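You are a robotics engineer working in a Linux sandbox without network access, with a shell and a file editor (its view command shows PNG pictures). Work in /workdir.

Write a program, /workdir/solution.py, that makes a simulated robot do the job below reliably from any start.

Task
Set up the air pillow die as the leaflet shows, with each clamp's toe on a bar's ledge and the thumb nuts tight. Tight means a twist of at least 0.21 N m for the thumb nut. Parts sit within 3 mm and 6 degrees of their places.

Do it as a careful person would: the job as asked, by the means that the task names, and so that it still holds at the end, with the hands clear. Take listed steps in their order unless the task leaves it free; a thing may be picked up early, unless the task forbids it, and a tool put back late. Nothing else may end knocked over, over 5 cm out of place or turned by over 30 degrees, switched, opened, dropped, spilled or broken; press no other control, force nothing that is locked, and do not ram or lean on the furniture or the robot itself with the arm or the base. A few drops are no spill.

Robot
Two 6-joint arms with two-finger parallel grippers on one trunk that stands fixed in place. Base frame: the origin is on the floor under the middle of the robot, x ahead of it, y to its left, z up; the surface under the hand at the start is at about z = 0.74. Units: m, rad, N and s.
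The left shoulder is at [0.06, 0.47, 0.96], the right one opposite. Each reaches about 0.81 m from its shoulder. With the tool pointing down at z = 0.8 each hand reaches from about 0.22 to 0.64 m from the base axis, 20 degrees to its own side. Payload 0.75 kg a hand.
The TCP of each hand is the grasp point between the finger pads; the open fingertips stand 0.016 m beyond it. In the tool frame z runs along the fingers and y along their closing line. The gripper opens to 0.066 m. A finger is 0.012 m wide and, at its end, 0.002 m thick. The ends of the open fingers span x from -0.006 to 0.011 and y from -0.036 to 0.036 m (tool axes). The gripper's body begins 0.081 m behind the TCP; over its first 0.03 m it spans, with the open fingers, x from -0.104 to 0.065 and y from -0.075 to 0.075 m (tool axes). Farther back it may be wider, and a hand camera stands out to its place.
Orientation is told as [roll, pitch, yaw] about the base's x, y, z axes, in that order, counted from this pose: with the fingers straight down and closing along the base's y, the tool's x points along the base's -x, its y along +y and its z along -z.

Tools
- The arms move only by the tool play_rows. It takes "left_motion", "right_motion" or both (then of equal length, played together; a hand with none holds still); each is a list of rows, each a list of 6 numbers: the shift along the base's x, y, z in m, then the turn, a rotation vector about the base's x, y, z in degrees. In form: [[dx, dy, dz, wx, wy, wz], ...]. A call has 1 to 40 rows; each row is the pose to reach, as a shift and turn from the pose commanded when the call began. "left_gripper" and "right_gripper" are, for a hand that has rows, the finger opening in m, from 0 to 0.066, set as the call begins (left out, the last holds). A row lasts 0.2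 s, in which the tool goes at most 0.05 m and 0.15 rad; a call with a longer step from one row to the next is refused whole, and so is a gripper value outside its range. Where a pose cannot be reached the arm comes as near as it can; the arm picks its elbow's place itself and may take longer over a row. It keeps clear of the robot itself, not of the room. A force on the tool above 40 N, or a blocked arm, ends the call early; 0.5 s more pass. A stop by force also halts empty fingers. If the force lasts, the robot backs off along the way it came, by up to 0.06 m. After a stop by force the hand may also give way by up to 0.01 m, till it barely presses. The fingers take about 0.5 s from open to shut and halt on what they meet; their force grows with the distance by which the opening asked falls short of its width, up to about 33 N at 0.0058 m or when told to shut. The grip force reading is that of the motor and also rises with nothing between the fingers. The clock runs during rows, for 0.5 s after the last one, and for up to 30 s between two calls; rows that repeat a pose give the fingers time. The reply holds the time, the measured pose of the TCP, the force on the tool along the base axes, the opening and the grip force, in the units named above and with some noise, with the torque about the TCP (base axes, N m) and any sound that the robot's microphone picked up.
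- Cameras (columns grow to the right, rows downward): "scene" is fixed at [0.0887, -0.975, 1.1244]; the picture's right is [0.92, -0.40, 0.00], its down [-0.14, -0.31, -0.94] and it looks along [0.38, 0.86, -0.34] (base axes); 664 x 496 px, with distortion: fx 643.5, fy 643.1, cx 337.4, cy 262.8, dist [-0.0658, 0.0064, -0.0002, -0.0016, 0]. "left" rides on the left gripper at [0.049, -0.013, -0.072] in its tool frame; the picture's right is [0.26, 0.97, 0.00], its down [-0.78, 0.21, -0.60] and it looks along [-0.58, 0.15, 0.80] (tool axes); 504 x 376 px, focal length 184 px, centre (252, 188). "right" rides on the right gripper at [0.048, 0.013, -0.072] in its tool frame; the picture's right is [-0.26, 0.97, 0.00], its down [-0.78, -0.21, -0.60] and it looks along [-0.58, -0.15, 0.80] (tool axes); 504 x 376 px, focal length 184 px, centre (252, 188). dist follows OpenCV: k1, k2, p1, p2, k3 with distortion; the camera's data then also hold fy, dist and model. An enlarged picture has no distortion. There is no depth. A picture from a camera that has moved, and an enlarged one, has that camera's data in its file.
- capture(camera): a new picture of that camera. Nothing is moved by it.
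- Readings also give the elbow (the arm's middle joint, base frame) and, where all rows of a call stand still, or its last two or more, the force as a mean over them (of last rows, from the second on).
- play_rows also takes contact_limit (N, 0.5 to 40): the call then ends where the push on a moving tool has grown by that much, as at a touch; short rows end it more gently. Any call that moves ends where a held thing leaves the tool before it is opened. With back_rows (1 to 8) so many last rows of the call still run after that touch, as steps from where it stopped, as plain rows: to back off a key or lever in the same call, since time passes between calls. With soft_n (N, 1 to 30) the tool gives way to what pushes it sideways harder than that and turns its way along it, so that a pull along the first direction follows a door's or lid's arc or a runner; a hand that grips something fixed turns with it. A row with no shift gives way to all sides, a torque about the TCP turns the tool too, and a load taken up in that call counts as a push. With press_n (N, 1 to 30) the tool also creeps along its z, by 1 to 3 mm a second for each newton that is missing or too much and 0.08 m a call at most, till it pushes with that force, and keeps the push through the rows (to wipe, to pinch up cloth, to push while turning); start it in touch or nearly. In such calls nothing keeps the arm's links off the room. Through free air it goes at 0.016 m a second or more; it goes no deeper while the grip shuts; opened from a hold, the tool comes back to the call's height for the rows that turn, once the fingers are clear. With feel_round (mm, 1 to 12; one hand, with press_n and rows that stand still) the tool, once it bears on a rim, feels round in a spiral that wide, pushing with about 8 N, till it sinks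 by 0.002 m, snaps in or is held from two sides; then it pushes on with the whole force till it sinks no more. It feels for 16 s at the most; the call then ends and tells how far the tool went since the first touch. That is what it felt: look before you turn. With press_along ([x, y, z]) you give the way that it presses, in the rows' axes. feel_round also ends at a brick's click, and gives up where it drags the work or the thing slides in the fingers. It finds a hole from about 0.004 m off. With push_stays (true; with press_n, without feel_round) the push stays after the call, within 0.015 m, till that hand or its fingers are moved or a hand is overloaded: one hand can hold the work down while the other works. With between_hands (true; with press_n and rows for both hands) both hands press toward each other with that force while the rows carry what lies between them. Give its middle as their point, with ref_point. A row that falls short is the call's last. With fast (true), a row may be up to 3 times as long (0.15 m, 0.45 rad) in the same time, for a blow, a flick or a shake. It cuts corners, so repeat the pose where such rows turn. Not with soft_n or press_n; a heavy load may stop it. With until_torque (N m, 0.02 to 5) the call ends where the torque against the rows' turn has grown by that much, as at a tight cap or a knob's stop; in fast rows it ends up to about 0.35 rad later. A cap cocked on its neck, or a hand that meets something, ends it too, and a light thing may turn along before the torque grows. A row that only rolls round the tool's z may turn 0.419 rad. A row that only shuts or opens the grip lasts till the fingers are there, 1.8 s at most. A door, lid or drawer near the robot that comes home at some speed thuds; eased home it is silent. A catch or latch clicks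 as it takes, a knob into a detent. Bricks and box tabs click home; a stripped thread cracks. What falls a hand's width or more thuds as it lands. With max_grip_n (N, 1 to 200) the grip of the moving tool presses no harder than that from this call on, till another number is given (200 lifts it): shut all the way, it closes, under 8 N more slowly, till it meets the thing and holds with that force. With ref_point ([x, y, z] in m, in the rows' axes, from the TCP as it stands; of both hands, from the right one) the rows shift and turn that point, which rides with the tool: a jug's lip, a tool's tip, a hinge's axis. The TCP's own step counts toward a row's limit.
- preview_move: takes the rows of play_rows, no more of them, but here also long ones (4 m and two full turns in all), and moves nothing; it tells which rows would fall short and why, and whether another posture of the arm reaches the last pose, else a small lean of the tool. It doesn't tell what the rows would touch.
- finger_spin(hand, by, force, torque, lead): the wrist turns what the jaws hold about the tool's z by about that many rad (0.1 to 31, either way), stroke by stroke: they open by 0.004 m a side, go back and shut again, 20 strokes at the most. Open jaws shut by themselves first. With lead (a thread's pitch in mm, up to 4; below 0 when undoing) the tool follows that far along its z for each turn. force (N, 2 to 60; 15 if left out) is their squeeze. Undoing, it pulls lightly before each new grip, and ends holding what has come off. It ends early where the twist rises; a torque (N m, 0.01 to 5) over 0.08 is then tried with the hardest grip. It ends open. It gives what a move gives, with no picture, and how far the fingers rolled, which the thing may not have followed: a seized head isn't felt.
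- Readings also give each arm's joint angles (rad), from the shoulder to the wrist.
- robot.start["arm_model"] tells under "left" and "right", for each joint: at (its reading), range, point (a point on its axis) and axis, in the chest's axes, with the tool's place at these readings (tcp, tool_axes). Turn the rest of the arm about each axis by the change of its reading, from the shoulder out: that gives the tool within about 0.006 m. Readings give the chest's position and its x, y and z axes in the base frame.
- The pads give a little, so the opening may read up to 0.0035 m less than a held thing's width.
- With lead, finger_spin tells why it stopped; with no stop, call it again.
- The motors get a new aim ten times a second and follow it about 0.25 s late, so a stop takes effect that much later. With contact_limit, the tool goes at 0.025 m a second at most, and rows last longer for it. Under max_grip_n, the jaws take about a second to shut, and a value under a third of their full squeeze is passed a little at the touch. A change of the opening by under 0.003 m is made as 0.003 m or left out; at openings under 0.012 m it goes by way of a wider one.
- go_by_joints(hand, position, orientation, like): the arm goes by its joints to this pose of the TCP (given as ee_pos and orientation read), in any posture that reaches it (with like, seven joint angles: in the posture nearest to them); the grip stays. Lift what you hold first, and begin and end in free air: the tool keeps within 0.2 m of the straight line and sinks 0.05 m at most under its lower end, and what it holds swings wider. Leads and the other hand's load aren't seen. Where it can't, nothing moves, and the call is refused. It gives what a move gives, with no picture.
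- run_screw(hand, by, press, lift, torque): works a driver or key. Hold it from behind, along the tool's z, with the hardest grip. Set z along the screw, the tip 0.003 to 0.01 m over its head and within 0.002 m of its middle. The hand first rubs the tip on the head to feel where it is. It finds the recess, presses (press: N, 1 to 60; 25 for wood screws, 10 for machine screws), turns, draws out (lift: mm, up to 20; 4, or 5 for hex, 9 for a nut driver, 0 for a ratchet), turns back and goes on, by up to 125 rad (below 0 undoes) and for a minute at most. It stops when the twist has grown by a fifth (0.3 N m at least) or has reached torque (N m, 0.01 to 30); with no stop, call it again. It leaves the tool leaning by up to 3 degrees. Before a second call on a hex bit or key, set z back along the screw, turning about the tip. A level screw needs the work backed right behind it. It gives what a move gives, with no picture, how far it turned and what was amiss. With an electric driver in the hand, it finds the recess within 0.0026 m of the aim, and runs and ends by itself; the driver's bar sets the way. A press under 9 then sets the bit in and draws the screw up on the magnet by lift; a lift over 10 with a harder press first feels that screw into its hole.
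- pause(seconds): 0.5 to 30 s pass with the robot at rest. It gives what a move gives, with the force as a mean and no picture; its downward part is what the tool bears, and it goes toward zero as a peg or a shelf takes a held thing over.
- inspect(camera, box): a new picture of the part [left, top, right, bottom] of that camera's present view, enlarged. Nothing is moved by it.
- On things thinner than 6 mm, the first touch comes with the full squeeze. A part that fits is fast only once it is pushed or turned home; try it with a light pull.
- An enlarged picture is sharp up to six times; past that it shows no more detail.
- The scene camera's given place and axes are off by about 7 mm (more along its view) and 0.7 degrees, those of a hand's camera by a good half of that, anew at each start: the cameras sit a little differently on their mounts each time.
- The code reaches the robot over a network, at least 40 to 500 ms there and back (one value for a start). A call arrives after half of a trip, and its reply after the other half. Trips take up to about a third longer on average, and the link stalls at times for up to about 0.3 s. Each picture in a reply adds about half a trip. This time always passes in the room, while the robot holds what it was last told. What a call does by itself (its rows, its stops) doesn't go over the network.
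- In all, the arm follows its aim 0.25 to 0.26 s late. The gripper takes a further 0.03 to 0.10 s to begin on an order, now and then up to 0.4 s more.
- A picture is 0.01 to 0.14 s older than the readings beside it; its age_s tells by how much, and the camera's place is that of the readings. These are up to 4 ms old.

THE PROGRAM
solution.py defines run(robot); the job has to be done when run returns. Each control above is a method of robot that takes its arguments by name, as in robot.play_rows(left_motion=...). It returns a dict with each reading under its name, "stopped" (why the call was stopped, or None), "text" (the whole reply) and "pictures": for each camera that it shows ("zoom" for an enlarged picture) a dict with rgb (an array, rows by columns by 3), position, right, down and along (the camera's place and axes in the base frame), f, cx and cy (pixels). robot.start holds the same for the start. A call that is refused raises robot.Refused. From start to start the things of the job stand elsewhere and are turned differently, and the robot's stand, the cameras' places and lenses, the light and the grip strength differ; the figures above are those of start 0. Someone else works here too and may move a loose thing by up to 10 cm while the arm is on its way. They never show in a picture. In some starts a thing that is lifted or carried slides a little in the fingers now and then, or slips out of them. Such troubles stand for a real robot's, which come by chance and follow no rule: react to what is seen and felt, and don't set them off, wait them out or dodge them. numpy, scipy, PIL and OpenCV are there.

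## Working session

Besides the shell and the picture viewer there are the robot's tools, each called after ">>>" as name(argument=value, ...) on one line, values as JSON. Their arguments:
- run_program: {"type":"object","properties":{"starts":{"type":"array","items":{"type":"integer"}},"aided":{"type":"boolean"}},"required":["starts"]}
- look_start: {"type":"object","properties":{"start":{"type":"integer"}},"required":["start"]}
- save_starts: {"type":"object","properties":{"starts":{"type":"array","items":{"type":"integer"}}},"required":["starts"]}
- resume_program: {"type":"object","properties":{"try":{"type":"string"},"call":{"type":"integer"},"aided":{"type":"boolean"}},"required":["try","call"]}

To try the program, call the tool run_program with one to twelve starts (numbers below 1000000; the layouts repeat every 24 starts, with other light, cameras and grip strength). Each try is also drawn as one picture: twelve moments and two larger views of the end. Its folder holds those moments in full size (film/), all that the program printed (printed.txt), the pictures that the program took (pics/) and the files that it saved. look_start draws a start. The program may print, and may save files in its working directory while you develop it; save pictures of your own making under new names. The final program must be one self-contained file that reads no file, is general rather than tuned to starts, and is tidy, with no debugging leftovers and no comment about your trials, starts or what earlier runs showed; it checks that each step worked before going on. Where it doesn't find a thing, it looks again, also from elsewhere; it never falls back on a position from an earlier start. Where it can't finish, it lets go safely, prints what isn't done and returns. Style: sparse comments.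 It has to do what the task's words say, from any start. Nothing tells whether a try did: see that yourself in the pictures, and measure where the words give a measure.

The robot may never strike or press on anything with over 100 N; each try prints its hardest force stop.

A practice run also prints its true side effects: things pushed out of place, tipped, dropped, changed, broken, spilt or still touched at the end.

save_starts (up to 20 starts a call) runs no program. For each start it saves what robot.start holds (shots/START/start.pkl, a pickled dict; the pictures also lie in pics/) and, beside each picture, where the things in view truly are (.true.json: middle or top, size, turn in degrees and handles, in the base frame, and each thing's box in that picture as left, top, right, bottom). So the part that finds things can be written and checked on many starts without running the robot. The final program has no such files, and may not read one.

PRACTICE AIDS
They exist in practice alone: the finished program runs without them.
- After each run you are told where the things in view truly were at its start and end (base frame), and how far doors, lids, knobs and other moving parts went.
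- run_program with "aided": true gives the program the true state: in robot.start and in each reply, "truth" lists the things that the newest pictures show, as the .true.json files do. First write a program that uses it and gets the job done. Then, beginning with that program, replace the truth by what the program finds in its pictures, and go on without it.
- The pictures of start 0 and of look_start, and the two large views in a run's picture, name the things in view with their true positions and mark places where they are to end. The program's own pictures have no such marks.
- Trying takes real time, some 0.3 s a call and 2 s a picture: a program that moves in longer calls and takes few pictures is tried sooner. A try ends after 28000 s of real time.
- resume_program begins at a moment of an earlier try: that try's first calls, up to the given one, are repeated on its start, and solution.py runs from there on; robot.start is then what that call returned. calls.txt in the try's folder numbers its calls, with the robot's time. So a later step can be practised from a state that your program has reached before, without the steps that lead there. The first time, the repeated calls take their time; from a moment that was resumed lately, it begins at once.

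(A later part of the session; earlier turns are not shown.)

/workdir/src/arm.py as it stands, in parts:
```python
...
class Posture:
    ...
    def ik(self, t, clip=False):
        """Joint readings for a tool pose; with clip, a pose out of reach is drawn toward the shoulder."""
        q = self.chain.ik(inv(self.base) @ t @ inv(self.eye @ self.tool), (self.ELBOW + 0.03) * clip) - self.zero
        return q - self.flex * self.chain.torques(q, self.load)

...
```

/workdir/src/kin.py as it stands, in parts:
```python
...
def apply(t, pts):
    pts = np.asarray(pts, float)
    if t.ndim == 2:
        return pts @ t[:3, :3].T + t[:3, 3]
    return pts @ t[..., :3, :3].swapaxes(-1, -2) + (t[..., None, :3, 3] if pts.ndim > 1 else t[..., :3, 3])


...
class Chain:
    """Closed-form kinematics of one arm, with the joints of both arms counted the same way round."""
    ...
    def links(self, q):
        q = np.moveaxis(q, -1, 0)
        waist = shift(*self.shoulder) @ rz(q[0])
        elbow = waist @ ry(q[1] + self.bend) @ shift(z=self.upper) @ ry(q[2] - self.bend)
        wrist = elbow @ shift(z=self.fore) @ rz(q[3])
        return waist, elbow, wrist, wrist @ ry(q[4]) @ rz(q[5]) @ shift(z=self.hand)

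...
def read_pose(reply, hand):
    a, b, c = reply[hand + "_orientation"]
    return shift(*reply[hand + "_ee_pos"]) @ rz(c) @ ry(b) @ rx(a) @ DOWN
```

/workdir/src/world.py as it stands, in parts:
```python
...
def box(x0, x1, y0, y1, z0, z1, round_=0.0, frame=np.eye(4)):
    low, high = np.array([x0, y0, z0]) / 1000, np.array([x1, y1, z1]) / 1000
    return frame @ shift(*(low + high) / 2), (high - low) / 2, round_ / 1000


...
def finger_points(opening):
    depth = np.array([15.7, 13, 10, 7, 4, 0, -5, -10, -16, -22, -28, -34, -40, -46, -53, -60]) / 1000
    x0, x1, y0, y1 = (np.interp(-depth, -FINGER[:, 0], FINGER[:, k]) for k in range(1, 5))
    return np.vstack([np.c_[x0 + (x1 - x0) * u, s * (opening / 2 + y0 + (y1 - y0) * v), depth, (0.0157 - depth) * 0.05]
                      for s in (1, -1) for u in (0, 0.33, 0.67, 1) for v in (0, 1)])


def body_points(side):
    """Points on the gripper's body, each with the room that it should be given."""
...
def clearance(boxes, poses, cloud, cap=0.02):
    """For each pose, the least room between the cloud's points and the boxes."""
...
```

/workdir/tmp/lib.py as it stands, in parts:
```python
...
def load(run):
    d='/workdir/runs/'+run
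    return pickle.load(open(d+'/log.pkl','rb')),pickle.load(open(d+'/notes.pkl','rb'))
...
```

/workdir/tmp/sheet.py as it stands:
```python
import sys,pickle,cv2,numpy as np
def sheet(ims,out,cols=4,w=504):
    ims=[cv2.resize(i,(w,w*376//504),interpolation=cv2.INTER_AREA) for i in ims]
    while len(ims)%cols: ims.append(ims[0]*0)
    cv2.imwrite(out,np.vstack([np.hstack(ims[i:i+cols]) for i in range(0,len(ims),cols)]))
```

```bash
cd /workdir && cat src/plan.py
```

```text
LOWEST = {"ring": 0.009, "spot": 0.009, "corner": 0.012, "long": 0.01, "short": 0.01, "clamp": 0.002, "nut": 0.0035}
# How far above its seat a part first meets what guides it.
ENTRY = {"ring": 0.007, "spot": 0.009, "corner": 0.006, "long": 0.032, "short": 0.032, "clamp": 0.016, "nut": 0.0057}
PAD = shift(0.0033, 0, 0.0132)
CIRCLE = np.arange(180) * PI / 90
TILTS = np.radians([0, 10, 18, 25, 31, 36, 40, 43, 46, 48, 49, 50, 51, -10, -18, -25, -31, -36, -40, -43])


class Grasp:
    """A pose of the tool in a part's frame."""

    def __init__(self, tool, width, cost):
        self.tool, self.width, self.cost = tool, width, cost


def pinch(kind, along, height):
    """A frame in a part whose y is the usual closing line."""
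    if kind in BARS:
        return shift(0, along, height) @ rz(PI / 2)
    if kind == "corner":
        return shift(-0.03) @ rz(along / 0.03) @ shift(0.03, 0, height) @ rz(PI / 2)
    return shift(along, 0, height)


def upright_grasp(kind, tilt, along=0.0, flip=0.0, lift=0.0):
    height = LOWEST[kind] + lift + 0.0025 * math.cos(tilt) + 0.0049 * abs(math.sin(tilt))
    offset = (along + 0.009 * (kind == "clamp")) / {"nut": 0.004, "corner": 0.016}.get(kind, 0.025)
    return Grasp(pinch(kind, along, height) @ rz(flip) @ ry(-tilt) @ DOWN @ inv(PAD), WIDTH[kind],
                 2 * tilt ** 2 - 0.3 * min(tilt, 0) + offset ** 2 + 150 * lift)


def grasps(kind):
    along = {"long": (0, 10, -10, 20, -20, 30, -30, 36, -36), "short": (0, 10, -10, 18, -18), "corner": (0, 7, -7, 14, -14),
             "clamp": (-9, -13, -6, -3, 1), "nut": (0, -2)}.get(kind, (0,))
    return [upright_grasp(kind, tilt, a / 1000, flip)
            for tilt in TILTS for a in along for flip in (0, PI)[:1 + (kind not in ROUND)]]


GRASPS = {kind: grasps(kind) for kind in COUNT}
TURNING = [upright_grasp("nut", tilt, along / 1000, 0, lift / 1000)
           for tilt in TILTS for along in (0, -1.5, -3) for lift in (0, 1.5, 3, 4.5)]


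def tools_of(chosen):
    return np.array([g.tool for g in chosen])[:, None]


def rate(arm, boxes, tools, opening, load=0.0, least=0.0005):
    """The cost of having the tool at each pose: infinite out of reach or in collision."""
    q = arm.ik(tools)
    slack = arm.slack(q)
    cost = np.full(slack.shape, np.inf)
    good = (slack > 0) & (arm.slack(arm.ik(shift(z=0.05) @ tools, True)) > -0.02)
    if good.any():
        cloud = np.vstack([finger_points(opening), body_points(arm.side)])
        room = clearance(boxes[2:], tools[good], cloud, 0.005)
        room = np.minimum(room, clearance(boxes[:2], tools[good], cloud + [0, 0, 0, -0.003], 0.005))
        cost[good] = np.where(room > least, 2 * (1 - room / 0.005) ** 2, np.inf) + 0.6 * np.exp(-slack[good] / 0.08)
        bend, strain = q[good][:, 2] - arm.chain.bend, arm.chain.torques(q[good], load)[:, 1] - HEAVY
        cost[good] += 0.25 / (bend ** 2 + 0.04) + 3 * np.maximum(strain + 0.2, 0) ** 2
    return cost + 0.03 * q[..., 5] ** 2 + 0.1 * q[..., 3] ** 2


def luck(part, count):
    """Costs that shuffle the choice of a grasp after each failure."""
    return min(part.failures, 4) * np.random.default_rng(part.failures).random(count)


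def pick_costs(bench, arm, part):
    """For each grasp its cost, the part's pose once gripped, and the opening to come with.

    A part whose sides cannot be met squarely is turned by the closing fingers.
    """
    kind, boxes, tools = part.kind, bench.boxes(part), tools_of(GRASPS[part.kind])
    pads, own = shift(*(tools @ PAD)[..., :3, 3].transpose(2, 0, 1)), [g.cost for g in GRASPS[kind]]
    best, sources, openings = np.full(len(tools), np.inf), np.tile(np.eye(4), (len(tools), 1, 1)), np.zeros(len(tools))
    for twist in np.radians([0] if kind in ROUND else [0, 12, 22, 32, 42, 52, 60]):
        extra = 1.2 * (twist > 0) + 3 * twist ** 2
        if best.min() < extra:
            break
        poses = part.pose @ (rz(CIRCLE[None, ::3]).repeat(len(tools), 0) if kind in ROUND
                             else pads @ rz(np.unique([twist, -twist])) @ inv(pads))
        opening = min(WIDTH[kind] / math.cos(twist) + 0.012 + 0.028 * math.tan(twist), 0.066)
        cost = rate(arm, boxes, poses @ tools, opening, MASS[kind])
        good = np.isfinite(cost)
        cloud = np.vstack([finger_points(opening) + [0, 0, 0, 0.001], body_points(arm.side)])
        clear = clearance(part.boxes(), (poses @ tools)[good], cloud) > 0
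        if twist:
            clear &= clearance(boxes[1:], poses[good], part_points(part)) > 0.004
        cost[good] += np.where(clear, extra, np.inf)
        k = np.flatnonzero(cost.min(1) + own < best)
        best[k], sources[k], openings[k] = (cost.min(1) + own)[k], poses[k, cost.argmin(1)[k]], opening
    return best + part.failures, sources, openings


def releases(kind):
    """Poses about its seat in which a part may be let go, to drop home from there, and what each costs."""
    if kind in BARS:
        lean = np.radians([0, 3, -3, 6, -6, 9, -9, 12, -12, -15, -18])
        poses = shift(0.003, 0, 0.003 * (lean != 0) + 0.009 * np.abs(np.sin(lean))) @ ry(lean) @ shift(-0.003, 0, -0.003 * (lean != 0))
        return poses, 0.5 * (lean != 0) + 40 * lean ** 2
    if kind == "clamp":
        height, lean, yaw = np.array([(0, 0, 0), (2.5, 0, 0), (7, 0, 0), (12, 0, 0)] + [
            (h, s * a, s * y) for s in (1, -1) for h, a, y in
            ((7, 6, 0), (12, 6, 0), (7, 0, 12), (7, 0, 18), (12, 0, 12), (12, 0, 16), (12, 0, 20), (12, 0, 25))]).T
        lean, yaw = np.radians([lean, yaw])
        return shift(z=height / 1000) @ rz(yaw) @ rx(lean), 0.12 * height + 4 * np.abs(lean) + 2 * (yaw != 0) + np.abs(yaw)
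    return rz(CIRCLE[::3] if kind in ROUND else np.zeros(1)), 0.0


def sweeps(arm, boxes, seat, tools, least=0.0005):
    """For each grasp of a nut on its stud: the cost of its best clockwise stroke, where that begins, and its length."""
    poses = seat @ rz(CIRCLE) @ tools
    cost = rate(arm, boxes, poses, WIDTH["nut"] + 0.008, least=least)
    roll = arm.ik(poses)[..., 5]
    cost[np.abs(roll - np.roll(roll, 1, 1)) > 1] = np.inf
    worst, best, out = cost, np.full(len(cost), np.inf), np.zeros((2, len(cost)))
    for k in range(1, len(CIRCLE)):
        worst = np.maximum(worst, np.roll(cost, k, 1))
        total = worst.min(1) + 2 / CIRCLE[k]
        better = (total < best) & (k > 4)
        best[better], out[0, better], out[1, better] = total[better], CIRCLE[worst.argmin(1)][better], CIRCLE[k]
    return best, *out


def seat_costs(arm, boxes, kind, seat, tools, least=0.0005):
    """For each grasp its cost at a seat, and the pose in which the part is let go."""
    if kind == "nut":
        seat = seat @ shift(z=ENTRY[kind] - 0.0005)
        cost, begin, _ = sweeps(arm, boxes, seat, tools, least)
        return cost / 2, seat @ rz(begin)
    poses, extra = releases(kind)
    cost = rate(arm, boxes, seat @ poses @ tools, WIDTH[kind] + 0.005, MASS[kind], least) + extra
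    return cost.min(1), seat @ poses[cost.argmin(1)]


def pushes(seat, side, places, lows, top):
    """Poses of the shut fingers against one side of a straight clamp, touching it below `top`, and their costs."""
    yaw, tilt, roll = np.radians(list(itertools.product(
        range(0, 360, 8), (0, 20, 32, 38, 41, 44, 47), (0, -15, 15, -30, 30, 180)))).T
    turned = rz(yaw) @ ry(-tilt) @ DOWN @ rz(roll)
    pts = apply(turned, finger_points(0)[:, :3])
    poses, costs = [], []
    for low, x in itertools.product(lows, places):
        z = low - pts[..., 2].min(1)
        tip = pts[np.arange(len(z)), np.where(pts[..., 2] + z[:, None] < top, side * pts[..., 1], 1).argmin(1)]
        poses.append(seat @ shift(x - tip[:, 0], side * 0.0119 - tip[:, 1], z) @ turned)
        costs.append(tilt ** 2 + 100 * (low - abs(x)))
    return np.vstack(poses), np.concatenate(costs)


def pinches(kind):
    """Every closing line that holds a part: its frame, the width there and what it costs."""
    if kind in ROUND:
        heights, tall = ((0.007, 0.0095), 0.014) if kind == "nut" else ((0.011,), 0.026)
        return [(shift(z=z), WIDTH[kind], 0) for z in heights] + [(shift(z=tall / 2) @ rx(PI / 2), tall, 1)] * (kind != "ring")
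    if kind == "clamp":
        return ([(shift(x, 0, z), 0.024, 0) for x in (-0.015, -0.008, 0.002) for z in (0.003, 0.007)]
                + [(shift(x, 0, 0.005) @ rx(PI / 2), 0.01, 0.3) for x in (-0.014, 0.008)]
                + [(shift(-0.01, 0, 0.003) @ rz(PI / 2), 0.048, 1)])
    places = {"long": (0, 0.015, -0.015, 0.03, -0.03), "short": (0, 0.012, -0.012), "corner": (0, 0.01, -0.01)}[kind]
    across = {"long": [], "short": [(shift(z=0.014), 0.0584, 0.5)], "corner": [(shift(-0.0045, 0, 0.015), 0.051, 0.3)]}[kind]
    return across + [(pinch(kind, a, 0.016) @ rx(turn), width, extra + (a / 0.025) ** 2)
                     for a in places for turn, width, extra in ((0, 0.012, 0), (PI / 2, 0.032, 0.5))]


def landings(kind, tools, openings):
    """For each grasp and each of the RESTS: the cost of letting go there, upright or leaning, and the part's pose."""
    rests, leans = RESTS[kind], np.radians(np.arange(-36, 37, 6))[:, None, None]
    line = (rests @ tools[:, None])[..., :3, 1]
    line = rz(np.arctan2(line[..., 1], line[..., 0]))
    poses = grounded(kind, line @ rx(leans) @ inv(line) @ rests)
    height = apply(poses, MESH[kind].centre)[..., 2]
    steady = np.array([(k == 0) | (height[6 + 2 * k] > height[6 + 2 * k - np.sign(k)]) for k in range(-3, 4)])
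    poses, leans = poses[3:10], leans[3:10]
    up, body = (poses @ tools[:, None])[..., 2, :], body_points(1)
    tips = (up[..., :3] @ finger_points(0)[:, :3].T).min(-1) + up[..., 3] - np.abs(up[..., 1]) * openings[:, None] / 2
    room = np.minimum(tips, (up[..., :3] @ body[:, :3].T - body[:, 3]).min(-1) + up[..., 3])
    cost = 1.2 * np.arccos(np.clip(-up[..., 2], -1, 1)) ** 2 + 20 * leans ** 2 + np.maximum(1 - room / 0.003, 0) ** 2
    cost = np.where(steady & (room > 0.0003) & (np.abs(up[..., 1]) < 0.35), cost, np.inf)
    return cost.min(0), np.take_along_axis(poses, cost.argmin(0)[None, ..., None, None], 0)[0]


def to_go(kind):
    return 6 * np.array([0] + [steps for _, steps in LYING[kind]])


@functools.cache
def holds(kind):
    """Grasps from all sides for a fallen part, and for each the cost of standing the part up from there."""
    angles = np.radians([a + b for a in range(0, 360, 90) for b in (0, 18, 36, 42, 48, 54, 72)])
    found = [Grasp(frame @ rz(flip) @ ry(a) @ DOWN @ shift(z=depth) @ inv(PAD), width, cost + 150 * (0.0045 - depth))
             for frame, width, cost in pinches(kind) for flip in (0, PI) for a in angles for depth in (-0.001, 0.0015, 0.0045)]
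    boxes = Part(kind, np.eye(4)).boxes()
    found = [g for g in found if clearance(boxes, g.tool, finger_points(g.width + 0.004) * [1, 1, 1, 0]) > -0.0005]
    costs = landings(kind, tools_of(found)[:, 0], np.array([g.width + 0.008 for g in found]))[0]
    return found, costs


def rescue(bench, arms, part):
    """The best way to take hold of a part however it lies. Fingers that close level may roll it square."""
    (options, costs), boxes = holds(part.kind), bench.boxes(part)
    spins = CIRCLE[::5] if part.kind in ROUND else [0]
    turn, level, which = (a.ravel() for a in np.meshgrid(spins, (0, 1), range(len(options))))
    sources, tools = part.pose @ rz(turn), tools_of(options)[which, 0]
    pads = sources @ tools @ PAD
    slope = np.arcsin(pads[:, 2, 1].clip(-1, 1))
    pivots = shift(*pads[:, :3, 3].T) @ rz(np.arctan2(-pads[:, 0, 1], pads[:, 1, 1]))
    sources = pivots @ rx(-slope * level) @ inv(pivots) @ sources
    poses, widths = sources @ tools, np.array([g.width for g in options])[which]
    base = ((costs + to_go(part.kind)).min(1) + [g.cost for g in options])[which] + 0.1 * level
    base += 1.2 * np.arccos(-poses[:, 2, 2].clip(-1, 1)) ** 2 + (3 + 6 * level) * slope ** 2
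    base += luck(part, len(base))
    order = np.argsort(base)
    order = order[(np.abs(slope[order]) < 0.9) & (poses[order, 2, 2] < 0.1)]
    descent, best = shift(z=np.array([[0], [6], [12], [20], [30], [45], [60]]) / 1000), Move(50, None, part, None, False)
    for batch in np.array_split(order, len(order) // 200 + 1):
        for width, room in itertools.product(np.unique(widths[batch]), (0.02, 0.012, 0.007)):
            ks, opening = batch[(widths[batch] == width) & (base[batch] < best.cost)], min(width + room, 0.066)
            if len(ks):
                cloud = np.vstack([finger_points(opening), body_points(1)])
                gap = np.minimum(clearance(part.boxes(), descent @ poses[ks], cloud, 0.004).min(0),
                                 clearance(boxes[:2], poses[ks], cloud, 0.003) + 0.001)
                extra = np.where(gap > 0.0012, 2 * (1 - gap / 0.004) ** 2, np.inf) + 0.01 / room
                for arm in arms:
                    cost = base[ks] + extra + rate(arm, boxes, poses[ks], opening, MASS[part.kind])
                    if cost.min() < best.cost:
                        k = ks[cost.argmin()]
                        best = Move(cost.min(), arm, part, None, False, options[which[k]], sources[k], opening)
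    return best if best.arm else None


def best_few(cost, count=6):
    return [k for k in np.argsort(cost)[:count] if np.isfinite(cost[k])]


class Move:
    """One carry; `seated` tells whether it ends at the seat or on the table. A fallen part's has no target yet."""

    def __init__(self, cost, arm, part, target, seated, grasp=None, source=None, opening=None):
        self.cost, self.arm, self.part, self.target, self.seated = cost, arm, part, target, seated
        self.grasp, self.source, self.opening = grasp, source, opening


class Plan:
    """The ways of bringing a part to a seat: at once, or by setting it down to take it afresh."""

    def __init__(self, bench, arms, part, seat):
        self.bench, self.arms, self.part, self.seat = bench, arms, part, seat
        self.boxes, self.options = bench.boxes(part), GRASPS[part.kind]

    def ends(self):
        return {arm: seat_costs(arm, self.boxes, self.part.kind, self.seat, tools_of(self.options)) for arm in self.arms}

    def sites(self, rest, count):
        """Free poses on the table for a way of resting, by place and heading, and the cost of their tightness."""
        cloud = part_points(self.part)
        cells = np.array([(x, y, TABLE) for x in np.arange(-0.172, 0.13, 0.043) for y in np.arange(-0.4, 0.41, 0.016)])
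        cells = cells[clearance(self.boxes[1:], shift(*cells.T), POINT + [0, 0, 0.008, 0], 0.04) > 0.03]
        cells = cells[np.argsort(norm(cells - [-0.17, 0, 0]))[:count]]
        poses = shift(*cells.T)[:, None] @ rz(CIRCLE[::10]) @ rest
        room = clearance(self.boxes[1:], poses, cloud, 0.025)
        good = (room > 0.008) & self.bench.on_table(apply(poses, cloud[:, :3]), 0.012).all(-1)
        return poses, np.where(good, 1.2 + 20 * (0.025 - room), np.inf)

    def stops(self):
        """Free upright poses on the table, each with the cost of going on from there."""
        kind = self.part.kind
        poses, tight = self.sites(RESTS[kind][0], 44)
        good, onward = np.isfinite(tight), np.full(tight.shape, 50.0)
        for arm in self.arms:
            cost = self.ends[arm][0] + [g.cost for g in self.options]
            takes = [rate(arm, self.boxes, poses[good] @ self.options[k].tool, WIDTH[kind] + 0.016, MASS[kind])
                     for k in [0] + best_few(cost)]
            for take, k in zip(takes[1:], best_few(cost)):
                onward[good] = np.minimum(onward[good], cost[k] + np.minimum(take, take.min(initial=50) + 2.5 + takes[0]))
        if kind in ROUND:
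            onward = onward.min(1, keepdims=True)
        return poses[good], (onward + tight)[good]

    def halts(self, rest):
        """The same for another of the RESTS."""
        kind = self.part.kind
        (poses, tight), (options, costs) = self.sites(RESTS[kind][rest], 30), holds(kind)
        good, cost = np.isfinite(tight), costs[:, rest] + (costs + to_go(kind)).min(1) + [g.cost for g in options]
        onward = [cost[k] + rate(arm, self.boxes, poses[good] @ options[k].tool, options[k].width + 0.012)
                  for arm in self.arms for k in best_few(cost)]
        return poses[good], np.minimum(np.min(onward, 0) - cost.min(), 8) + tight[good]

    def relay(self, arm, tool):
        poses, onward = self.stops
        cost = rate(arm, self.boxes, poses @ tool, WIDTH[self.part.kind] + 0.012, MASS[self.part.kind]) + onward
        return [Move(cost[k], arm, self.part, poses[k], False) for k in best_few(cost, 1)]

    def lay(self, arm):
        """Set down a part that is held anyhow, as near to upright as can be."""
        kind, opening = self.part.kind, min(arm.opening + 0.01, 0.066)
        (costs,), (turns,) = landings(kind, arm.grasp[None], np.array([opening]))
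        for rest in best_few(costs + to_go(kind)):
            poses, onward = self.halts(rest) if rest else self.stops
            poses = poses @ inv(RESTS[kind][rest]) @ turns[rest]
            cost = rate(arm, self.boxes, poses @ arm.grasp, opening, MASS[kind]) + onward
            for k in best_few(cost, 1):
                return Move(cost[k], arm, self.part, poses[k], False)

    def least(self):
        """No way round by the table costs less than this."""
        return 1.2 + min((cost + [g.cost for g in self.options]).min() for cost, _ in self.ends.values())

    def from_table(self, bound=np.inf):
        picks, moves = {arm: pick_costs(self.bench, arm, self.part) for arm in self.arms}, []
        for arm, (cost, sources, openings) in picks.items():
            total, targets = cost + self.ends[arm][0], self.ends[arm][1]
            moves += [Move(total[k], arm, self.part, targets[k], True, self.options[k], sources[k], openings[k])
                      for k in best_few(total, 1)]
        for arm, (cost, sources, openings) in picks.items():
            for k in best_few(cost):
                if cost[k] + self.least() + 0.2 < min([bound] + [m.cost for m in moves]):
                    moves += [Move(m.cost + cost[k], arm, self.part, m.target, False, self.options[k], sources[k], openings[k])
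                              for m in self.relay(arm, self.options[k].tool)]
        return min((m for m in moves if m.cost < min(bound, 50)), key=lambda m: m.cost, default=None)

    def from_hand(self, arm, may_seat=True):
        if not self.part.flat:
            return self.lay(arm)
        cost, targets = seat_costs(arm, self.boxes, self.part.kind, self.seat, arm.grasp[None, None], -0.001)
        moves = [Move(cost[0], arm, self.part, targets[0], True)] if may_seat and np.isfinite(cost[0]) else []
        if not moves or cost[0] > self.least():
            moves += self.relay(arm, arm.grasp)
        return min(moves, key=lambda m: m.cost) if moves else self.lay(arm)


def choose(bench, arms, parts, seat):
    """The cheapest first move over all the parts that could fill a seat."""
    best, shared = None, None
    for part in sorted(parts, key=lambda p: norm(p.centre - seat[:3, 3])):
        plan = Plan(bench, arms, part, seat)
        if shared and bench.level(part.centre) == TABLE:
            plan.ends = shared
        best = plan.from_table(best.cost if best else np.inf) or best
        shared = plan.ends if bench.level(part.centre) == TABLE else shared
    return best
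```

```bash
cd /workdir && cat tmp/lib.py tmp/t3.py tmp/t4.py tmp/sh.py; ls runs | tail -30; du -sh runs; df -h /workdir | tail -1
```

```text
import pickle,cv2,sys,time,json,glob
sys.path.insert(0,'/workdir/tmp')
def keep(*a,**k): pass
def dbg(*a): print(*a)
for f in open('/workdir/src/ORDER').read().split(): exec(compile(open('/workdir/src/'+f+'.py').read(),f,'exec'))
from sheet import sheet
np.set_printoptions(precision=2,suppress=True,linewidth=200)
def draw(pic,items,scale=1,label=None,gamma=.75):
    im=cv2.resize((255*(pic.rgb[:,:,::-1]/255)**gamma).astype('u1'),None,fx=scale,fy=scale,interpolation=cv2.INTER_CUBIC)
    for k,(mesh,t) in enumerate(items):
        o=Outline(pic,mesh,t,[x for j,x in enumerate(items) if j!=k],gap=3/scale)
        if len(o.pts):
            for u,v in (o.image(pic,t)[0]+.5)*scale-.5:
                im[int(round(v)),int(round(u))]=[(0,0,255),(255,255,0),(255,0,255),(0,255,0)][k%4]
    if label is not None: cv2.putText(im,str(label),(5,20),0,.6,(0,255,255),2)
    return im
def load(run):
    d='/workdir/runs/'+run
    return pickle.load(open(d+'/log.pkl','rb')),pickle.load(open(d+'/notes.pkl','rb'))
def shot(L,call):
    p=dict(list(L[call][2]['pictures'].values())[0]); 
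    if p['rgb'].ndim<3: p['rgb']=cv2.imdecode(p['rgb'],1)
    return p
def opening(L,call,hand):
    return next(L[k][2][hand+'_opening'] for k in range(call,-1,-1) if isinstance(L[k][2],dict) and hand+'_opening' in L[k][2])
from lib import *
L,N=load(sys.argv[1])
np.set_printoptions(precision=1,suppress=True,linewidth=220)
for i in range(int(sys.argv[2]),int(sys.argv[3])+1):
    n,k,r=L[i]
    if not isinstance(r,dict): print(i,n,r); continue
    h='left' if ('left_motion' in k or k.get('hand')=='left' or k.get('camera')=='left') else 'right'
    if n in('inspect','capture'): print(i,n); continue
    rows=k.get(h+'_motion')
    print(i,n,h[0],len(rows) if rows else '', 'last',np.array(rows[-1][:3])*1000 if rows else '','pos',np.array(r[h+'_ee_pos'])*1000,'F',np.array(r[h+'_force']),'T',np.round(r[h+'_wrist_torque'],2).tolist(),'op',round(r[h+'_opening']*1000,1),'STOP' if r['stopped'] else '')
from lib import *
import re,collections
L,N=load(sys.argv[1])
C=collections.Counter(); first={}
for i,(n,k,r) in enumerate(L):
    if isinstance(r,dict) and i:
        for line in r['text'].split('\n'):
            s=re.sub(r'-?\d+\.?\d*(e-?\d+)?','#',line)[:150]
            C[s]+=1; first.setdefault(s,(i,line[:260]))
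    elif i: print(i,n,r)
for s,c in C.items():
    if c<60: print(c,first[s])
for hand in('left','right'):
    out=[]
    for n in N:
        if n['tag']=='follow' and n['hand']==hand:
            out.append((n['call'],*(n['q']-n['goal'])*1000))
    a=np.array(out)
    for k in range(0,len(a),max(len(a)//14,1)): print(hand,int(a[k,0]),np.median(a[k:k+len(a)//14,1:],0).round(0))
import sys,re
run,a,b=sys.argv[1],int(sys.argv[2]),int(sys.argv[3]); skip=set(sys.argv[4:])|{'settle','cal','leaflet','params','fingers','haul','scene'}
out=[]
for l in open(f'/workdir/runs/{run}/dbg.txt'):
    m=re.match(r'\[(\d+)\]',l)
    if not m or not a<=int(m[1])<=b: continue
    l=re.sub(r'\s+',' ',l.replace('np.float64','')); l=re.sub(r'(\d\.\d\d)\d+',r'\1',l); l=re.sub(r'(\d\d+)\.\d*',r'\1',l).replace('[ ','[').replace(' ]',']')
    w=l.split()
    if w[1] in skip: continue
    if w[1]=='identify' and w[2]=='False': l=w[0]+'idNone'
    if w[1]=='search': l=w[0]+'search'+l[l.index('[',3):l.index(']',8)+1]
    if w[1]=='seen': l=' '.join(w[:5])
    if w[1]=='inhand': l=' '.join(w[:4])
    if w[1]=='placed': l=' '.join(w[:4])+' ['+l.split('[')[2 if float(w[3])<float(w[2])+.1 else 3].split(']')[0]+']'
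    if w[1]=='down': l=' '.join(w[:4])+' ['+' '.join(l.split('[')[2].split()[:3])+']'
    if w[1] in('tuck','pushed'): l=' '.join(w[:5])
    out.append(l[:135])
print(' '.join(('\n' if re.search('MOVE|CHAOS|RESULT|UPSET|TURN',o) else '')+o for o in out)[:int(__import__('os').environ.get('N',6000))])
027_start118
027_start122
028_start116
029_start105
030_start118
031_start118
032_start123
032_start124
032_start125
032_start126
032_start127
032_start129
032_start130
032_start133
032_start137
032_start140
032_start142
032_start146
033_start147
033_start148
033_start149
033_start150
033_start151
033_start152
033_start153
033_start154
033_start155
033_start156
033_start157
033_start158
15G	runs
/dev/vda        252G   17G   65G  20% /
```

```bash
cd /workdir/tmp && python t3.py 033_start155 545 575; python sh.py 033_start155 535 580; python - <<'E'
from lib import *
L,N=load('033_start155')
for i,(n,k,r) in enumerate(L):
    if isinstance(r,dict) and 'out of reach' in r.get('text',''):
        print(i,n,r['text'][:900]); print(np.round(k.get('left_motion') or k.get('right_motion'),3)); print(r.keys())
E
```

```text
545 play_rows l 6 last [-0.1 -0.  -8.4] pos [245.2 229.9 799.5] F [ 3.5 -5.  -1.8] T [0.11, 0.19, 0.04] op 32.0 
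546 play_rows l 3 last [-0.1  0.1 -0.1] pos [244.9 230.4 800.6] F [ 1.3 -1.5 -2.5] T [0.0, 0.08, 0.01] op 32.0 
547 play_rows l 3 last [ 0.1 -0.1 -0. ] pos [244.5 230.1 800.6] F [ 1.5 -2.8 -1.5] T [0.03, 0.06, 0.02] op 32.0 
548 play_rows l 3 last [-0.2  0.2 -0.2] pos [244.6 231.9 798.3] F [ 1.  -2.2 -0.8] T [0.18, 0.1, -0.04] op 32.0 
549 play_rows l 1 last [0. 0. 0.] pos [244.4 231.5 798.3] F [-2.6  2.2  0. ] T [0.0, 0.03, 0.05] op 11.6 
550 play_rows l 9 last [-0.2  1.3 61.5] pos [244.  231.  860.4] F [ 3.5 -4.  -4.7] T [0.05, 0.03, 0.01] op 11.6 
551 inspect
552 play_rows l 19 last [ 40.8  53.5 -41. ] pos [285.3 285.6 820.9] F [ 0.6 -1.2 -4.9] T [-0.06, 0.03, -0.01] op 11.6 
553 capture
554 inspect
555 play_rows l 9 last [ -0.5   0.1 -54.6] pos [284.5 287.7 780.2] F [-2.   4.5  0.4] T [0.16, 0.02, 0.16] op 11.6 
556 play_rows l 4 last [ 0.2 -0.5 -0.3] pos [285.2 284.5 779.5] F [-1.4  4.6  0.9] T [-0.13, 0.01, -0.05] op 11.6 
557 play_rows l 10 last [ 0.  -0.4 -7.8] pos [286.9 283.1 769.1] F [ 1.1  0.2 -5.4] T [-0.02, 0.03, -0.08] op 11.6 
558 play_rows l 1 last [0. 0. 0.] pos [286.9 283.1 769.2] F [ 1.5 -1.3 -4.1] T [-0.17, 0.06, -0.06] op 23.6 
559 play_rows l 8 last [ 3.  -2.5 53.8] pos [289.6 279.9 824.6] F [-1.3 -0.3  0.1] T [0.14, -0.01, 0.16] op 23.6 
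560 play_rows l 16 last [ 30.8   4.3 133.8] pos [320.3 282.3 956. ] F [-0.6  0.4 -0.8] T [-0.08, -0.13, 0.0] op 66.0 
561 capture
562 inspect
563 inspect
564 inspect
565 play_rows l 9 last [ 19.9  99.6 -91.3] pos [340.6 380.  864.8] F [-5.  -1.2  0.1] T [0.1, -0.13, 0.05] op 66.0 
566 capture
567 inspect
568 play_rows l 9 last [-66.9 -61.8  37.2] pos [273.9 321.1 904.6] F [ 3.3 -1.4 -0.2] T [-0.01, 0.14, 0.04] op 66.0 
569 capture
570 inspect
571 play_rows l 9 last [-46.7 -93.9 -21.1] pos [224.5 227.9 881.9] F [-1.2  1.8 -0.1] T [-0.04, 0.03, 0.07] op 66.0 
572 capture
573 inspect
574 play_rows l 15 last [ 70.6  54.3 -56. ] pos [295.8 283.1 824.9] F [-2.1  1.8 -1.6] T [0.05, -0.02, -0.02] op 66.0 
575 capture
[538] sized long True [-176 142 42] [0. 1. 0.] 1 0.64 [(76, 1, [0.0, 1.0, 0.0]), (71, 0, [0.0, 1.0, 0.0]), (-13, 1, [0.0, -1.0, 0.0]),  [538]search[-172 144 43] 
[538] MOVE long ('left', False, (2.1), 42, 0.01, 0) [-176 142 42] [60 0. -6.] 804  [541] seen 0.75 218 0.82 [544] seen 0.57 231 0.76 [549] closed 11 12  [551] inhand 0.72 0.72 [551] PUT False 2.32 (array([-126 , 190, -16]), array([0., 0., 1.]))  [554] inhand 0.8 0.77 [562] identify ('long', False) [-127 187 -12] [0.02 0.02 -1.] 138 1.55  [563]idNone [564]idNone [573] sized long False [-124 189 -0.8] [0. -0.01 1.] 1 0.77 [(175, 0, [0.0, -0.0, 1.0]), (95, 0, [-0.1, 0.0, 1.0]), (50, 0, [-0.2, 0.0, [573]search[-129 192 0.] 
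[573] MOVE long ('left', True, (0.6), 10, 0.01, 0) [-124 189 -0.8] [60 0. -6.] 858  [576] seen 0.84 339 0.92 
[580] MOVE long ('left', True, (1.6), 10, 0.01, 0) [-125 189 0.2] [60 0. -6.] 871 
555 play_rows time_s: 833.3
left_ee_pos: [0.2845, 0.2877, 0.7802]
left_orientation: [-0.024, -0.812, 0.897]
left_force: [-2.0, 4.5, 0.4]
left_wrist_torque: [0.16, 0.02, 0.16]
left_opening: 0.0116
left_finger_force: 23.7
left_joint angles: [1.152, 0.513, 0.0, 2.215, -0.86, 1.042, 2.73]
left_elbow: [0.1409, 0.2879, 1.1919]
left hand out of reach, approached as far as the arm can: row 6 (row 6: the arm would meet the robot's body; short by 0.008 m and 0.0 rad)
right_ee_pos: [0.33, -0.4197, 1.0037]
right_orientation: [0.002, -0.005, 0.002]
right_force: [0.7, 0.6, 0.0]
right_wrist_torque: [0.01, 0.04, 0.02]
right_opening: 0.066
right_finger_force: 0.0
right_joint angles: [0.183, -0.262, 0.0, 2.039, 0.002, 1.358, 0.182]
right_elbow: [0.0399, -0.474, 1.265]
left joints allow a turn about the tool's z of: [1.92, 0.0]
chest position: [-0.0002, 0.0001, 0.9599]
chest axes: [[1.0, 0.0, 0.0], [0.0, 1.0, 0.0], [0.0
[[ 0.   -0.   -0.01 -0.15 -0.18 -0.06]
 [ 0.   -0.   -0.02 -0.11 -0.11  0.  ]
 [ 0.   -0.   -0.03 -0.08 -0.04 -0.18]
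 [ 0.   -0.   -0.04 -0.04  0.02 -0.12]
 [-0.   -0.   -0.04 -0.    0.09 -0.07]
 [-0.   -0.   -0.05  0.04  0.15 -0.04]
 [-0.   -0.   -0.06  0.07  0.22  0.01]
 [-0.   -0.   -0.06  0.07  0.22  0.01]
 [-0.    0.   -0.06 -0.06  0.22  0.3 ]]
dict_keys(['stopped', 'text', 'time_s', 'left_ee_pos', 'left_orientation', 'left_force', 'left_wrist_torque', 'left_opening', 'left_finger_force', 'left_joint angles', 'left_elbow', 'left hand out of reach, approached as far as the arm can', 'right_ee_pos', 'right_orientation', 'right_force', 'right_wrist_torque', 'right_opening', 'right_finger_force', 'right_joint angles', 'right_elbow', "left joints allow a turn about the tool's z of", 'chest position', 'chest axes', 'pictures'])
556 play_rows time_s: 834.4
left_ee_pos: [0.2852, 0.2845, 0.7795]
left_orientation: [-0.03, -0.81, 0.895]
left_force: [-1.4, 4.6, 0.9]
left_wrist_torque: [-0.13, 0.01, -0.05]
left_opening: 0.0116
left_finger_force: 24.2
left_joint angles: [1.154, 0.515, 0.0, 2.206, -0.862, 1.042, 2.726]
left_elbow: [0.141, 0.2869, 1.1919]
left hand out of reach, approached as far as the arm can: row 2 (row 2: the arm would meet the robot's body; short by 0.005 m and 0.0 rad)
right_ee_pos: [0.33, -0.4197, 1.0037]
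right_orientation: [0.002, -0.005, 0.002]
right_force: [0.5, -0.7, -0.1]
right_wrist_torque: [-0.02, 0.0, 0.0]
right_opening: 0.066
right_finger_force: 0.1
right_joint angles: [0.183, -0.262, 0.0, 2.039, 0.002, 1.358, 0.182]
right_elbow: [0.0399, -0.474, 1.265]
left joints allow a turn about the tool's z of: [1.92, 0.0]
chest position: [-0.0002, 0.0001, 0.9599]
chest axes: [[1.0, 0.0, 0.0], [0.0, 1.0, 0.0], [0
[[ 0.   -0.    0.    0.01 -0.18 -0.46]
 [ 0.   -0.   -0.   -0.01 -0.06 -0.35]
 [ 0.   -0.   -0.   -0.01 -0.06 -0.35]
 [ 0.   -0.   -0.   -0.07 -0.03 -0.04]]
dict_keys(['stopped', 'text', 'time_s', 'left_ee_pos', 'left_orientation', 'left_force', 'left_wrist_torque', 'left_opening', 'left_finger_force', 'left_joint angles', 'left_elbow', 'left hand out of reach, approached as far as the arm can', 'right_ee_pos', 'right_orientation', 'right_force', 'right_wrist_torque', 'right_opening', 'right_finger_force', 'right_joint angles', 'right_elbow', "left joints allow a turn about the tool's z of", 'chest position', 'chest axes', 'pictures'])
```

```bash
cd /workdir && cat src/kin.py | sed -n 60,140p
```

```text
def spin(v):
    t = np.eye(4)
    t[:3, :3] = Rotation.from_rotvec(v).as_matrix()
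    return t


def rotvec(t):
    return Rotation.from_matrix(t[..., :3, :3].reshape(-1, 3, 3)).as_rotvec().reshape(t.shape[:-2] + (3,))


def nudge(t, step, pivot=np.zeros(3)):
    """Shift and turn a pose along its own axes, about a point of its own."""
    return t @ shift(*(step[:3] + pivot)) @ spin(step[3:]) @ shift(*-pivot)


def apart(t, ref, pivot=np.zeros(3)):
    d = inv(ref) @ t
    return np.concatenate([(d[..., :3, :3] @ pivot[..., None])[..., 0] + d[..., :3, 3] - pivot, rotvec(d)], -1)


def heading(t):
    return np.arctan2(t[..., 1, 0], t[..., 0, 0])


def wrap(a):
    return (a + PI) % (2 * PI) - PI


class Chain:
    """Closed-form kinematics of one arm, with the joints of both arms counted the same way round."""

    def __init__(self, model, chest):
        pts = np.array(model["point"])
        side = np.sign(model["axis"][0][2])
        self.sign = np.array([side, 1, 1, side, 1, side])
        self.shoulder = pts[1] + chest
        self.upper, self.fore, self.hand = norm(pts[3] - pts[1]), norm(pts[5] - pts[3]), norm(model["tcp"] - pts[5])
        arm = pts[3] - pts[1]
        self.bend = math.atan2(norm(arm[:2]), arm[2]) - model["at"][1]
        self.limits = np.sort(np.delete(np.array(model["range"]), 2, 0) * self.sign[:, None]).T

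    def links(self, q):
        q = np.moveaxis(q, -1, 0)
        waist = shift(*self.shoulder) @ rz(q[0])
        elbow = waist @ ry(q[1] + self.bend) @ shift(z=self.upper) @ ry(q[2] - self.bend)
        wrist = elbow @ shift(z=self.fore) @ rz(q[3])
        return waist, elbow, wrist, wrist @ ry(q[4]) @ rz(q[5]) @ shift(z=self.hand)

    def fk(self, q):
        return self.links(q)[3]

    def ik(self, t, elbow=0.0):
        x, y, z = np.moveaxis(t[..., :3, 3] - self.hand * t[..., :3, 2] - self.shoulder, -1, 0)
        c = (x * x + y * y + z * z - self.upper ** 2 - self.fore ** 2) / (2 * self.upper * self.fore)
        e = np.arccos(np.clip(c, -1, math.cos(elbow)))
        a = np.arctan2(np.hypot(x, y), z) - np.arctan2(self.fore * np.sin(e), self.upper + self.fore * np.cos(e))
        m = ry(-a - e) @ rz(-np.arctan2(y, x)) @ t
        return np.stack([np.arctan2(y, x), a - self.bend, e + self.bend, np.arctan2(m[..., 1, 2], m[..., 0, 2]),
                         np.arccos(np.clip(m[..., 2, 2], -1, 1)), np.arctan2(m[..., 2, 1], -m[..., 2, 0])], -1)

    def torques(self, q, load=0.0):
        """What gravity puts on each joint, from rough masses of the links."""
        waist, elbow, wrist, tool = (t[..., :3, :] for t in self.links(q))
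        load = np.asarray(load)[..., None]
        hand = tool[..., 2] * (0.07 + load * self.hand)
        fore = hand + (1.3 + load) * (wrist[..., 3] - elbow[..., 3])
        upper = fore + (2.2 + load) * (elbow[..., 3] - waist[..., 3])
        pairs = ((waist[..., 2], upper), (waist[..., 1], upper), (elbow[..., 1], fore), (wrist[..., 2], hand),
                 (wrist[..., 1], hand), (tool[..., 2], hand))
        return np.stack([9.8 * (a[..., 1] * m[..., 0] - a[..., 0] * m[..., 1]) for a, m in pairs], -1)


def read_pose(reply, hand):
    a, b, c = reply[hand + "_orientation"]
    return shift(*reply[hand + "_ee_pos"]) @ rz(c) @ ry(b) @ rx(a) @ DOWN
```

```bash
cd /workdir/tmp && cat > t5.py <<'E'
from lib import *
import os
for run in sys.argv[1:]:
    N=pickle.load(open('/workdir/runs/'+run+'/notes.pkl','rb'))
    a=np.array([np.abs(n['q']-n['goal'])*1000 for n in N if n['tag']=='follow' and n['free']])
    print(run,len(a),'p50',np.percentile(a,50,axis=0).round(0),'p99',np.percentile(a,99,axis=0).round(0),'max',a.max(0).round(0),[(a.max(1)>t).sum() for t in (15,20,30,40)])
E
python t5.py 033_start147 033_start148 033_start149 033_start152 033_start153 033_start154 033_start155 033_start156 033_start157 033_start158
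python - <<'E'
from lib import *
L,N=load('033_start155')
st=L[0][2]
B=[box(-300,178,-620,620,0,834)]
ch=Chain(st['arm_model']['left'],np.array(st['chest position']))
for c in (548,555,556,557):
    t=read_pose(L[c][2],'left'); cl=np.vstack([finger_points(.012),body_points(1)])
    r=np.array([clearance(B,t,cl[k:k+1],0.1) for k in range(len(cl))])
    k=r.argmin(); print(c,r.min()*1000,cl[k]*1000,apply(t,cl[k,:3])*1000, [l[:3,3]*1000 for l in ch.links(ch.ik(t))])
E
```

```text
033_start147 589 p50 [1. 2. 4. 2. 3. 3.] p99 [ 5. 11. 17.  9. 11. 11.] max [10. 18. 27. 12. 14. 15.] [np.int64(14), np.int64(6), np.int64(0), np.int64(0)]
033_start148 477 p50 [1. 3. 4. 2. 3. 3.] p99 [ 8. 13. 20.  9. 13. 11.] max [11. 17. 31. 14. 20. 15.] [np.int64(23), np.int64(5), np.int64(1), np.int64(0)]
033_start149 643 p50 [1. 3. 4. 2. 3. 3.] p99 [ 6. 12. 22. 11. 13. 14.] max [ 8. 20. 31. 13. 19. 17.] [np.int64(32), np.int64(10), np.int64(1), np.int64(0)]
033_start152 466 p50 [1. 2. 3. 2. 3. 3.] p99 [ 6.  9. 16.  7. 10. 10.] max [ 9. 14. 19. 10. 12. 13.] [np.int64(6), np.int64(0), np.int64(0), np.int64(0)]
033_start153 806 p50 [1. 2. 4. 3. 3. 3.] p99 [ 5. 12. 19. 15. 13. 17.] max [10. 15. 27. 20. 16. 25.] [np.int64(45), np.int64(6), np.int64(0), np.int64(0)]
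033_start154 589 p50 [1. 2. 3. 2. 3. 3.] p99 [ 8.  9. 20. 10. 14. 11.] max [10. 13. 22. 16. 17. 21.] [np.int64(25), np.int64(7), np.int64(0), np.int64(0)]
033_start155 803 p50 [ 1.  6. 12.  9. 21. 16.] p99 [ 10.  45. 122.  31.  68.  56.] max [ 15.  84. 158.  51.  93.  74.] [np.int64(540), np.int64(493), np.int64(359), np.int64(295)]
033_start156 607 p50 [1. 2. 4. 2. 3. 3.] p99 [ 5. 11. 17. 12. 12. 15.] max [10. 27. 56. 16. 32. 21.] [np.int64(21), np.int64(5), np.int64(1), np.int64(1)]
033_start157 940 p50 [1. 2. 4. 4. 3. 4.] p99 [ 5. 14. 18. 21. 12. 24.] max [ 6. 22. 23. 28. 25. 32.] [np.int64(93), np.int64(40), np.int64(2), np.int64(0)]
033_start158 572 p50 [1. 2. 3. 2. 3. 2.] p99 [ 6. 15. 18.  7. 12. 10.] max [ 9. 21. 25.  9. 16. 14.] [np.int64(18), np.int64(4), np.int64(0), np.int64(0)]
548 39.15931528001627 [ 24. -76. -66.   4.] [208.99 160.36 864.04] [array([ 59.8, 470.1, 959.9]), array([ 203.89,  299.44, 1168.89]), array([336.84, 141.98, 950.93]), array([244.6, 231.9, 798.3])]
555 -8.373678207397425 [ 24.  76. -99.   4.] [168.98 268.59 829.63] [array([ 59.8, 470.1, 959.9]), array([ 140.98,  288.13, 1191.98]), array([190.35, 177.46, 917.58]), array([284.5, 287.7, 780.2])]
556 -9.225070953369105 [ 24.  76. -99.   4.] [169.46 266.33 828.77] [array([ 59.8, 470.1, 959.9]), array([ 140.75,  287.02, 1191.18]), array([190.08, 175.43, 917.15]), array([285.2, 284.5, 779.5])]
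557 -11.19682562351226 [ 24.  76. -99.   4.] [170.8  265.64 817.78] [array([ 59.8, 470.1, 959.9]), array([ 144.17,  278.98, 1183.32]), array([190.35, 174.37, 906.01]), array([286.9, 283.1, 769.1])]
```

View /workdir/start0/pics/000_scene.png

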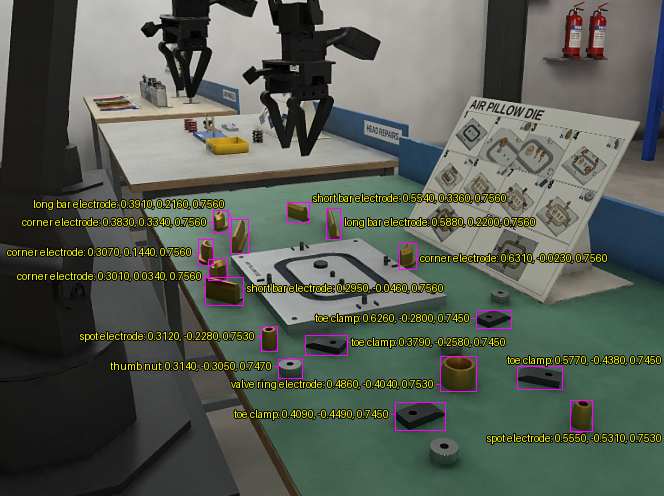

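```bash
cd /workdir/tmp && N=9000 python sh.py 033_start157 300 700 seen inhand lower search identify
```

```text
[303] closed 11 12  [305] PUT True 7.97 [0.69 0. 1.31 0. -209 0.]  [329] across 1 [0.99 0.58] 4.81 5.82 [-1.92 -0.54 -1.04]  [333] dip 1 [2.91 62 16 2.97 -56 15] [-0.15 0.22 0.17 0.77 -0.19 -4.52]  [353] down 0 6.0 [0.26 -0.3 -0.18] [358] tuck [-0.51 1.32 1.29 [362] tuck [-0.43 2.45 0.09 [367] placed 0.87 0.89 [0.15 2.13 -0.45 1.99 -4.32 9.87] [372] placed 0.88 0.89 [0.19 2.35 0.56 -1.83 -1.51 82] [380] placed 0.86 0.85 [0.46 0.19 0.53 -0.16 -0.18 2.59] 
[380] MOVE corner ('left', True, (2.0), 25, 0.01, 0) [49 82 10] [51 81 -6.] 641  [389] closed 12 12  [391] PUT True 0.34 [0. 0. 0. 0. 0. 0.]  [410] down 0 6.0 [0.28 -0.5 0.38] [410] along -0.57  [411] along 0.26  [416] placed 0.7 0.7 [0.11 0.35 -0.07 0.41 -1.5 -1.63] 
[416] MOVE long ('left', True, (1.7), 31, 0.01, 0) [-138 337 0.33] [-60 0. -6.] 697  [424] closed 11 12  [426] PUT True 0.49 [0. 0. 0. 0. 0. 0.]  [436] across -1 [0.38 0.99] 0.65 0.33 [1.45 -0.37 -2.61]  [440] dip -1 [-0.19 57 21 -0.19 -61 21] [-0.01 -0.03 0.13 -1.58 0.55 0.78]  [453] down 0 6.0 [0.22 -0.01 0.77] [453] along 0.12  [458] placed 0.74 0.74 [-0.69 -0.06 0.29 0.42 -1.29 1.79] [463] placed 0.89 0.9 [-0.01 -1.21 0.66 -2.43 -1.16 -43] [471] placed 0.91 0.92 [0.6 -0.56 0.44 -0.83 -3.85 3.28] 
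[471] MOVE short ('left', True, (0.7), 10, 0.01, 0) [-156 182 -0.35] [0. 90 -6.] 784  [484] closed 11 12  [486] PUT True 0.49 [0. -0. 0. 0. 0. 0.]  [493] across 1 [0.64 -0.64] 0.31 1.91 [0.25 -0.88 0.47]  [497] dip 1 [-0.98 30 22 -0.83 -27 22] [-0.12 0.01 0.05 1.94 -5.23 2.22]  [499] down 0 6.0 [0.04 -0.52 0.32] [499] along -0.17  [504] placed 0.89 0.88 [-0.43 0.22 0.09 -0.54 -5.58 -2.1] [509] placed 0.86 0.87 [0.45 0.77 0.74 2.04 -3.97 21] [514] placed 0.87 0.87 [0.07 0.01 0.63 -2.24 0.21 -1.96] 
[514] MOVE short ('left', False, (2.6), 0, 0.01, 0) [55 349 -1.01] [0. -90 -6.] 852  [521] closed 11 12  [523] PUT False 2.31 (array([-174, 33, -16]), array([0., 0., 1.]))  
[530] MOVE short ('right', True, (0.8), 18, 0.01, 0) [-172 32 0.] [0. -90 -6.] 881  [541] closed 11 12  [543] PUT True 0.36 [0. 0. 0. 0. 0. 0.]  [552] across -1 [1.58 1.27] 0.68 0.28 [0.08 -0.21 -0.4]  [556] dip -1 [-0.29 27 21 -0.38 -30 22] [-0.24 -0.05 0.2 -0.3 -6.38 -2.]  [561] down 0 6.0 [0.52 0.27 -0.01] [561] along 0.53  [566] placed 0.82 0.76 [-0.49 0.26 0.48 2.11 -5.04 2.98] [573] placed 0.89 0.9 [0.64 0.22 0.36 -0.04 0.12 3.72] [578] placed 0.88 0.89 [0.28 -1.02 0.6 -1.84 -2.78 -23] 
[578] MOVE clamp ('right', True, (7.1), 46, 0.02, 0) [-175 -176 -11] [102 0. 0.] 954  [586] closed 23 24  [588] PUT True 5.4 [0. 0. 12 0. 0. 436]  [593] down 0 4.0 [0.98 0.5 0.16] [598] placed 0.03 0.59 [-2.42 -0.91 6.65 50 166 424] [598] straighten left True 1.0 0.0 1.2 [-4.61 19 -25 357 -686 414]  [604] pushed [0.67 7.61 -0.69] [605] pushed [1.44 3.7 -0.75] [606] pushed [2.18 2.13 -1.25] [607] pushed [3.33 1.68 -0.12] [612] placed 0.05 0.66 [-1.29 -0.58 6.26 52 210 382] [612] straighten left True 1.0 1.0 1.2 [-4.61 19 -25 357 -686 414]  [616] pushed [1.09 6.64 0.77] [617] pushed [1.28 3.86 0.38] [618] pushed [1.46 2.12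 0.83] [619] pushed [2.38 1.32 0.39] [620] pushed [3.86 0.72 0.6] [626] placed 0.05 0.71 [-1.09 -0.69 6.34 45 217 301] [626] straighten left True 1.0 2.0 1.2 [-4.61 19 -25 357 -686 414]  [630] pushed [1.09 5.92 0.25] [631] pushed [0.94 2.75 0.53] [632] pushed [2.6 1.19 0.28] [633] pushed [2.56 1.07 -1.35] [634] pushed [4.01 0.41 0.87] [639] placed 0.1 0.67 [-1.08 -0.52 5.94 37 213 239] [639] straighten left True 1.0 3.0 1.2 [-4.61 19 -25 357 -686 414]  [647] pushed [-0.11 5.26 0.63] [648] pushed [1.41 2.17 0.09] [649] pushed [1.05 1.27 -0.58] [650] pushed [4.33 -0.16 1.39] [651] pushed [3.88 0.22 -0.09] [656] placed 0.09 0.71 [-1.09 -0.68 5.68 37 199 253] [656] straighten left True 1.0 4.0 1.2 [-4.61 19 -25 357 -686 414]  [662] pushed [0.95 6.67 -0.32] [663] pushed [0.31 2.08 1.04] [664] pushed [1.43 1.26 -0.97] [665] pushed [4.28 -0.21 1.11] [666] pushed [4.78 -1.13 2.19] [671] placed 0.17 0.73 [-0.58 -0.93 6.02 12 178 102] [671] straighten left True 1.0 5.0 1.2 [-4.61 19 -25 357 -686 414]  [675] pushed [-0.34 3.22 -0.82] [676] pushed [0.46 0.9 0.5] [677] pushed [1.64 -0.53 0.32] [678] pushed [3.48 -2.26 0.86] [679] pushed [2.56 -2.04 -2.61] [684] placed 0.14 0.69 [-0.76 -1.1 6. -1.31 189 -122] [684] straighten right True -1.0 0.0 1.37 [-5.29 -21 -24 -518 -640 -296]  [691] pushed [1.28 -5.59 -0.58] [692] pushed [0.3 -1.43 0.] [693] pushed [1.72 0.16 0.7] [694] pushed [1.2 0.29 -0.88] [700] placed 0.06 0.73 [-0.45 1.36 6.36 -0.67 192 -59] [700] straighten right True -1.0 1.0 1.37 [-5.29 -21 -24 -518 -640 -296] 
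```

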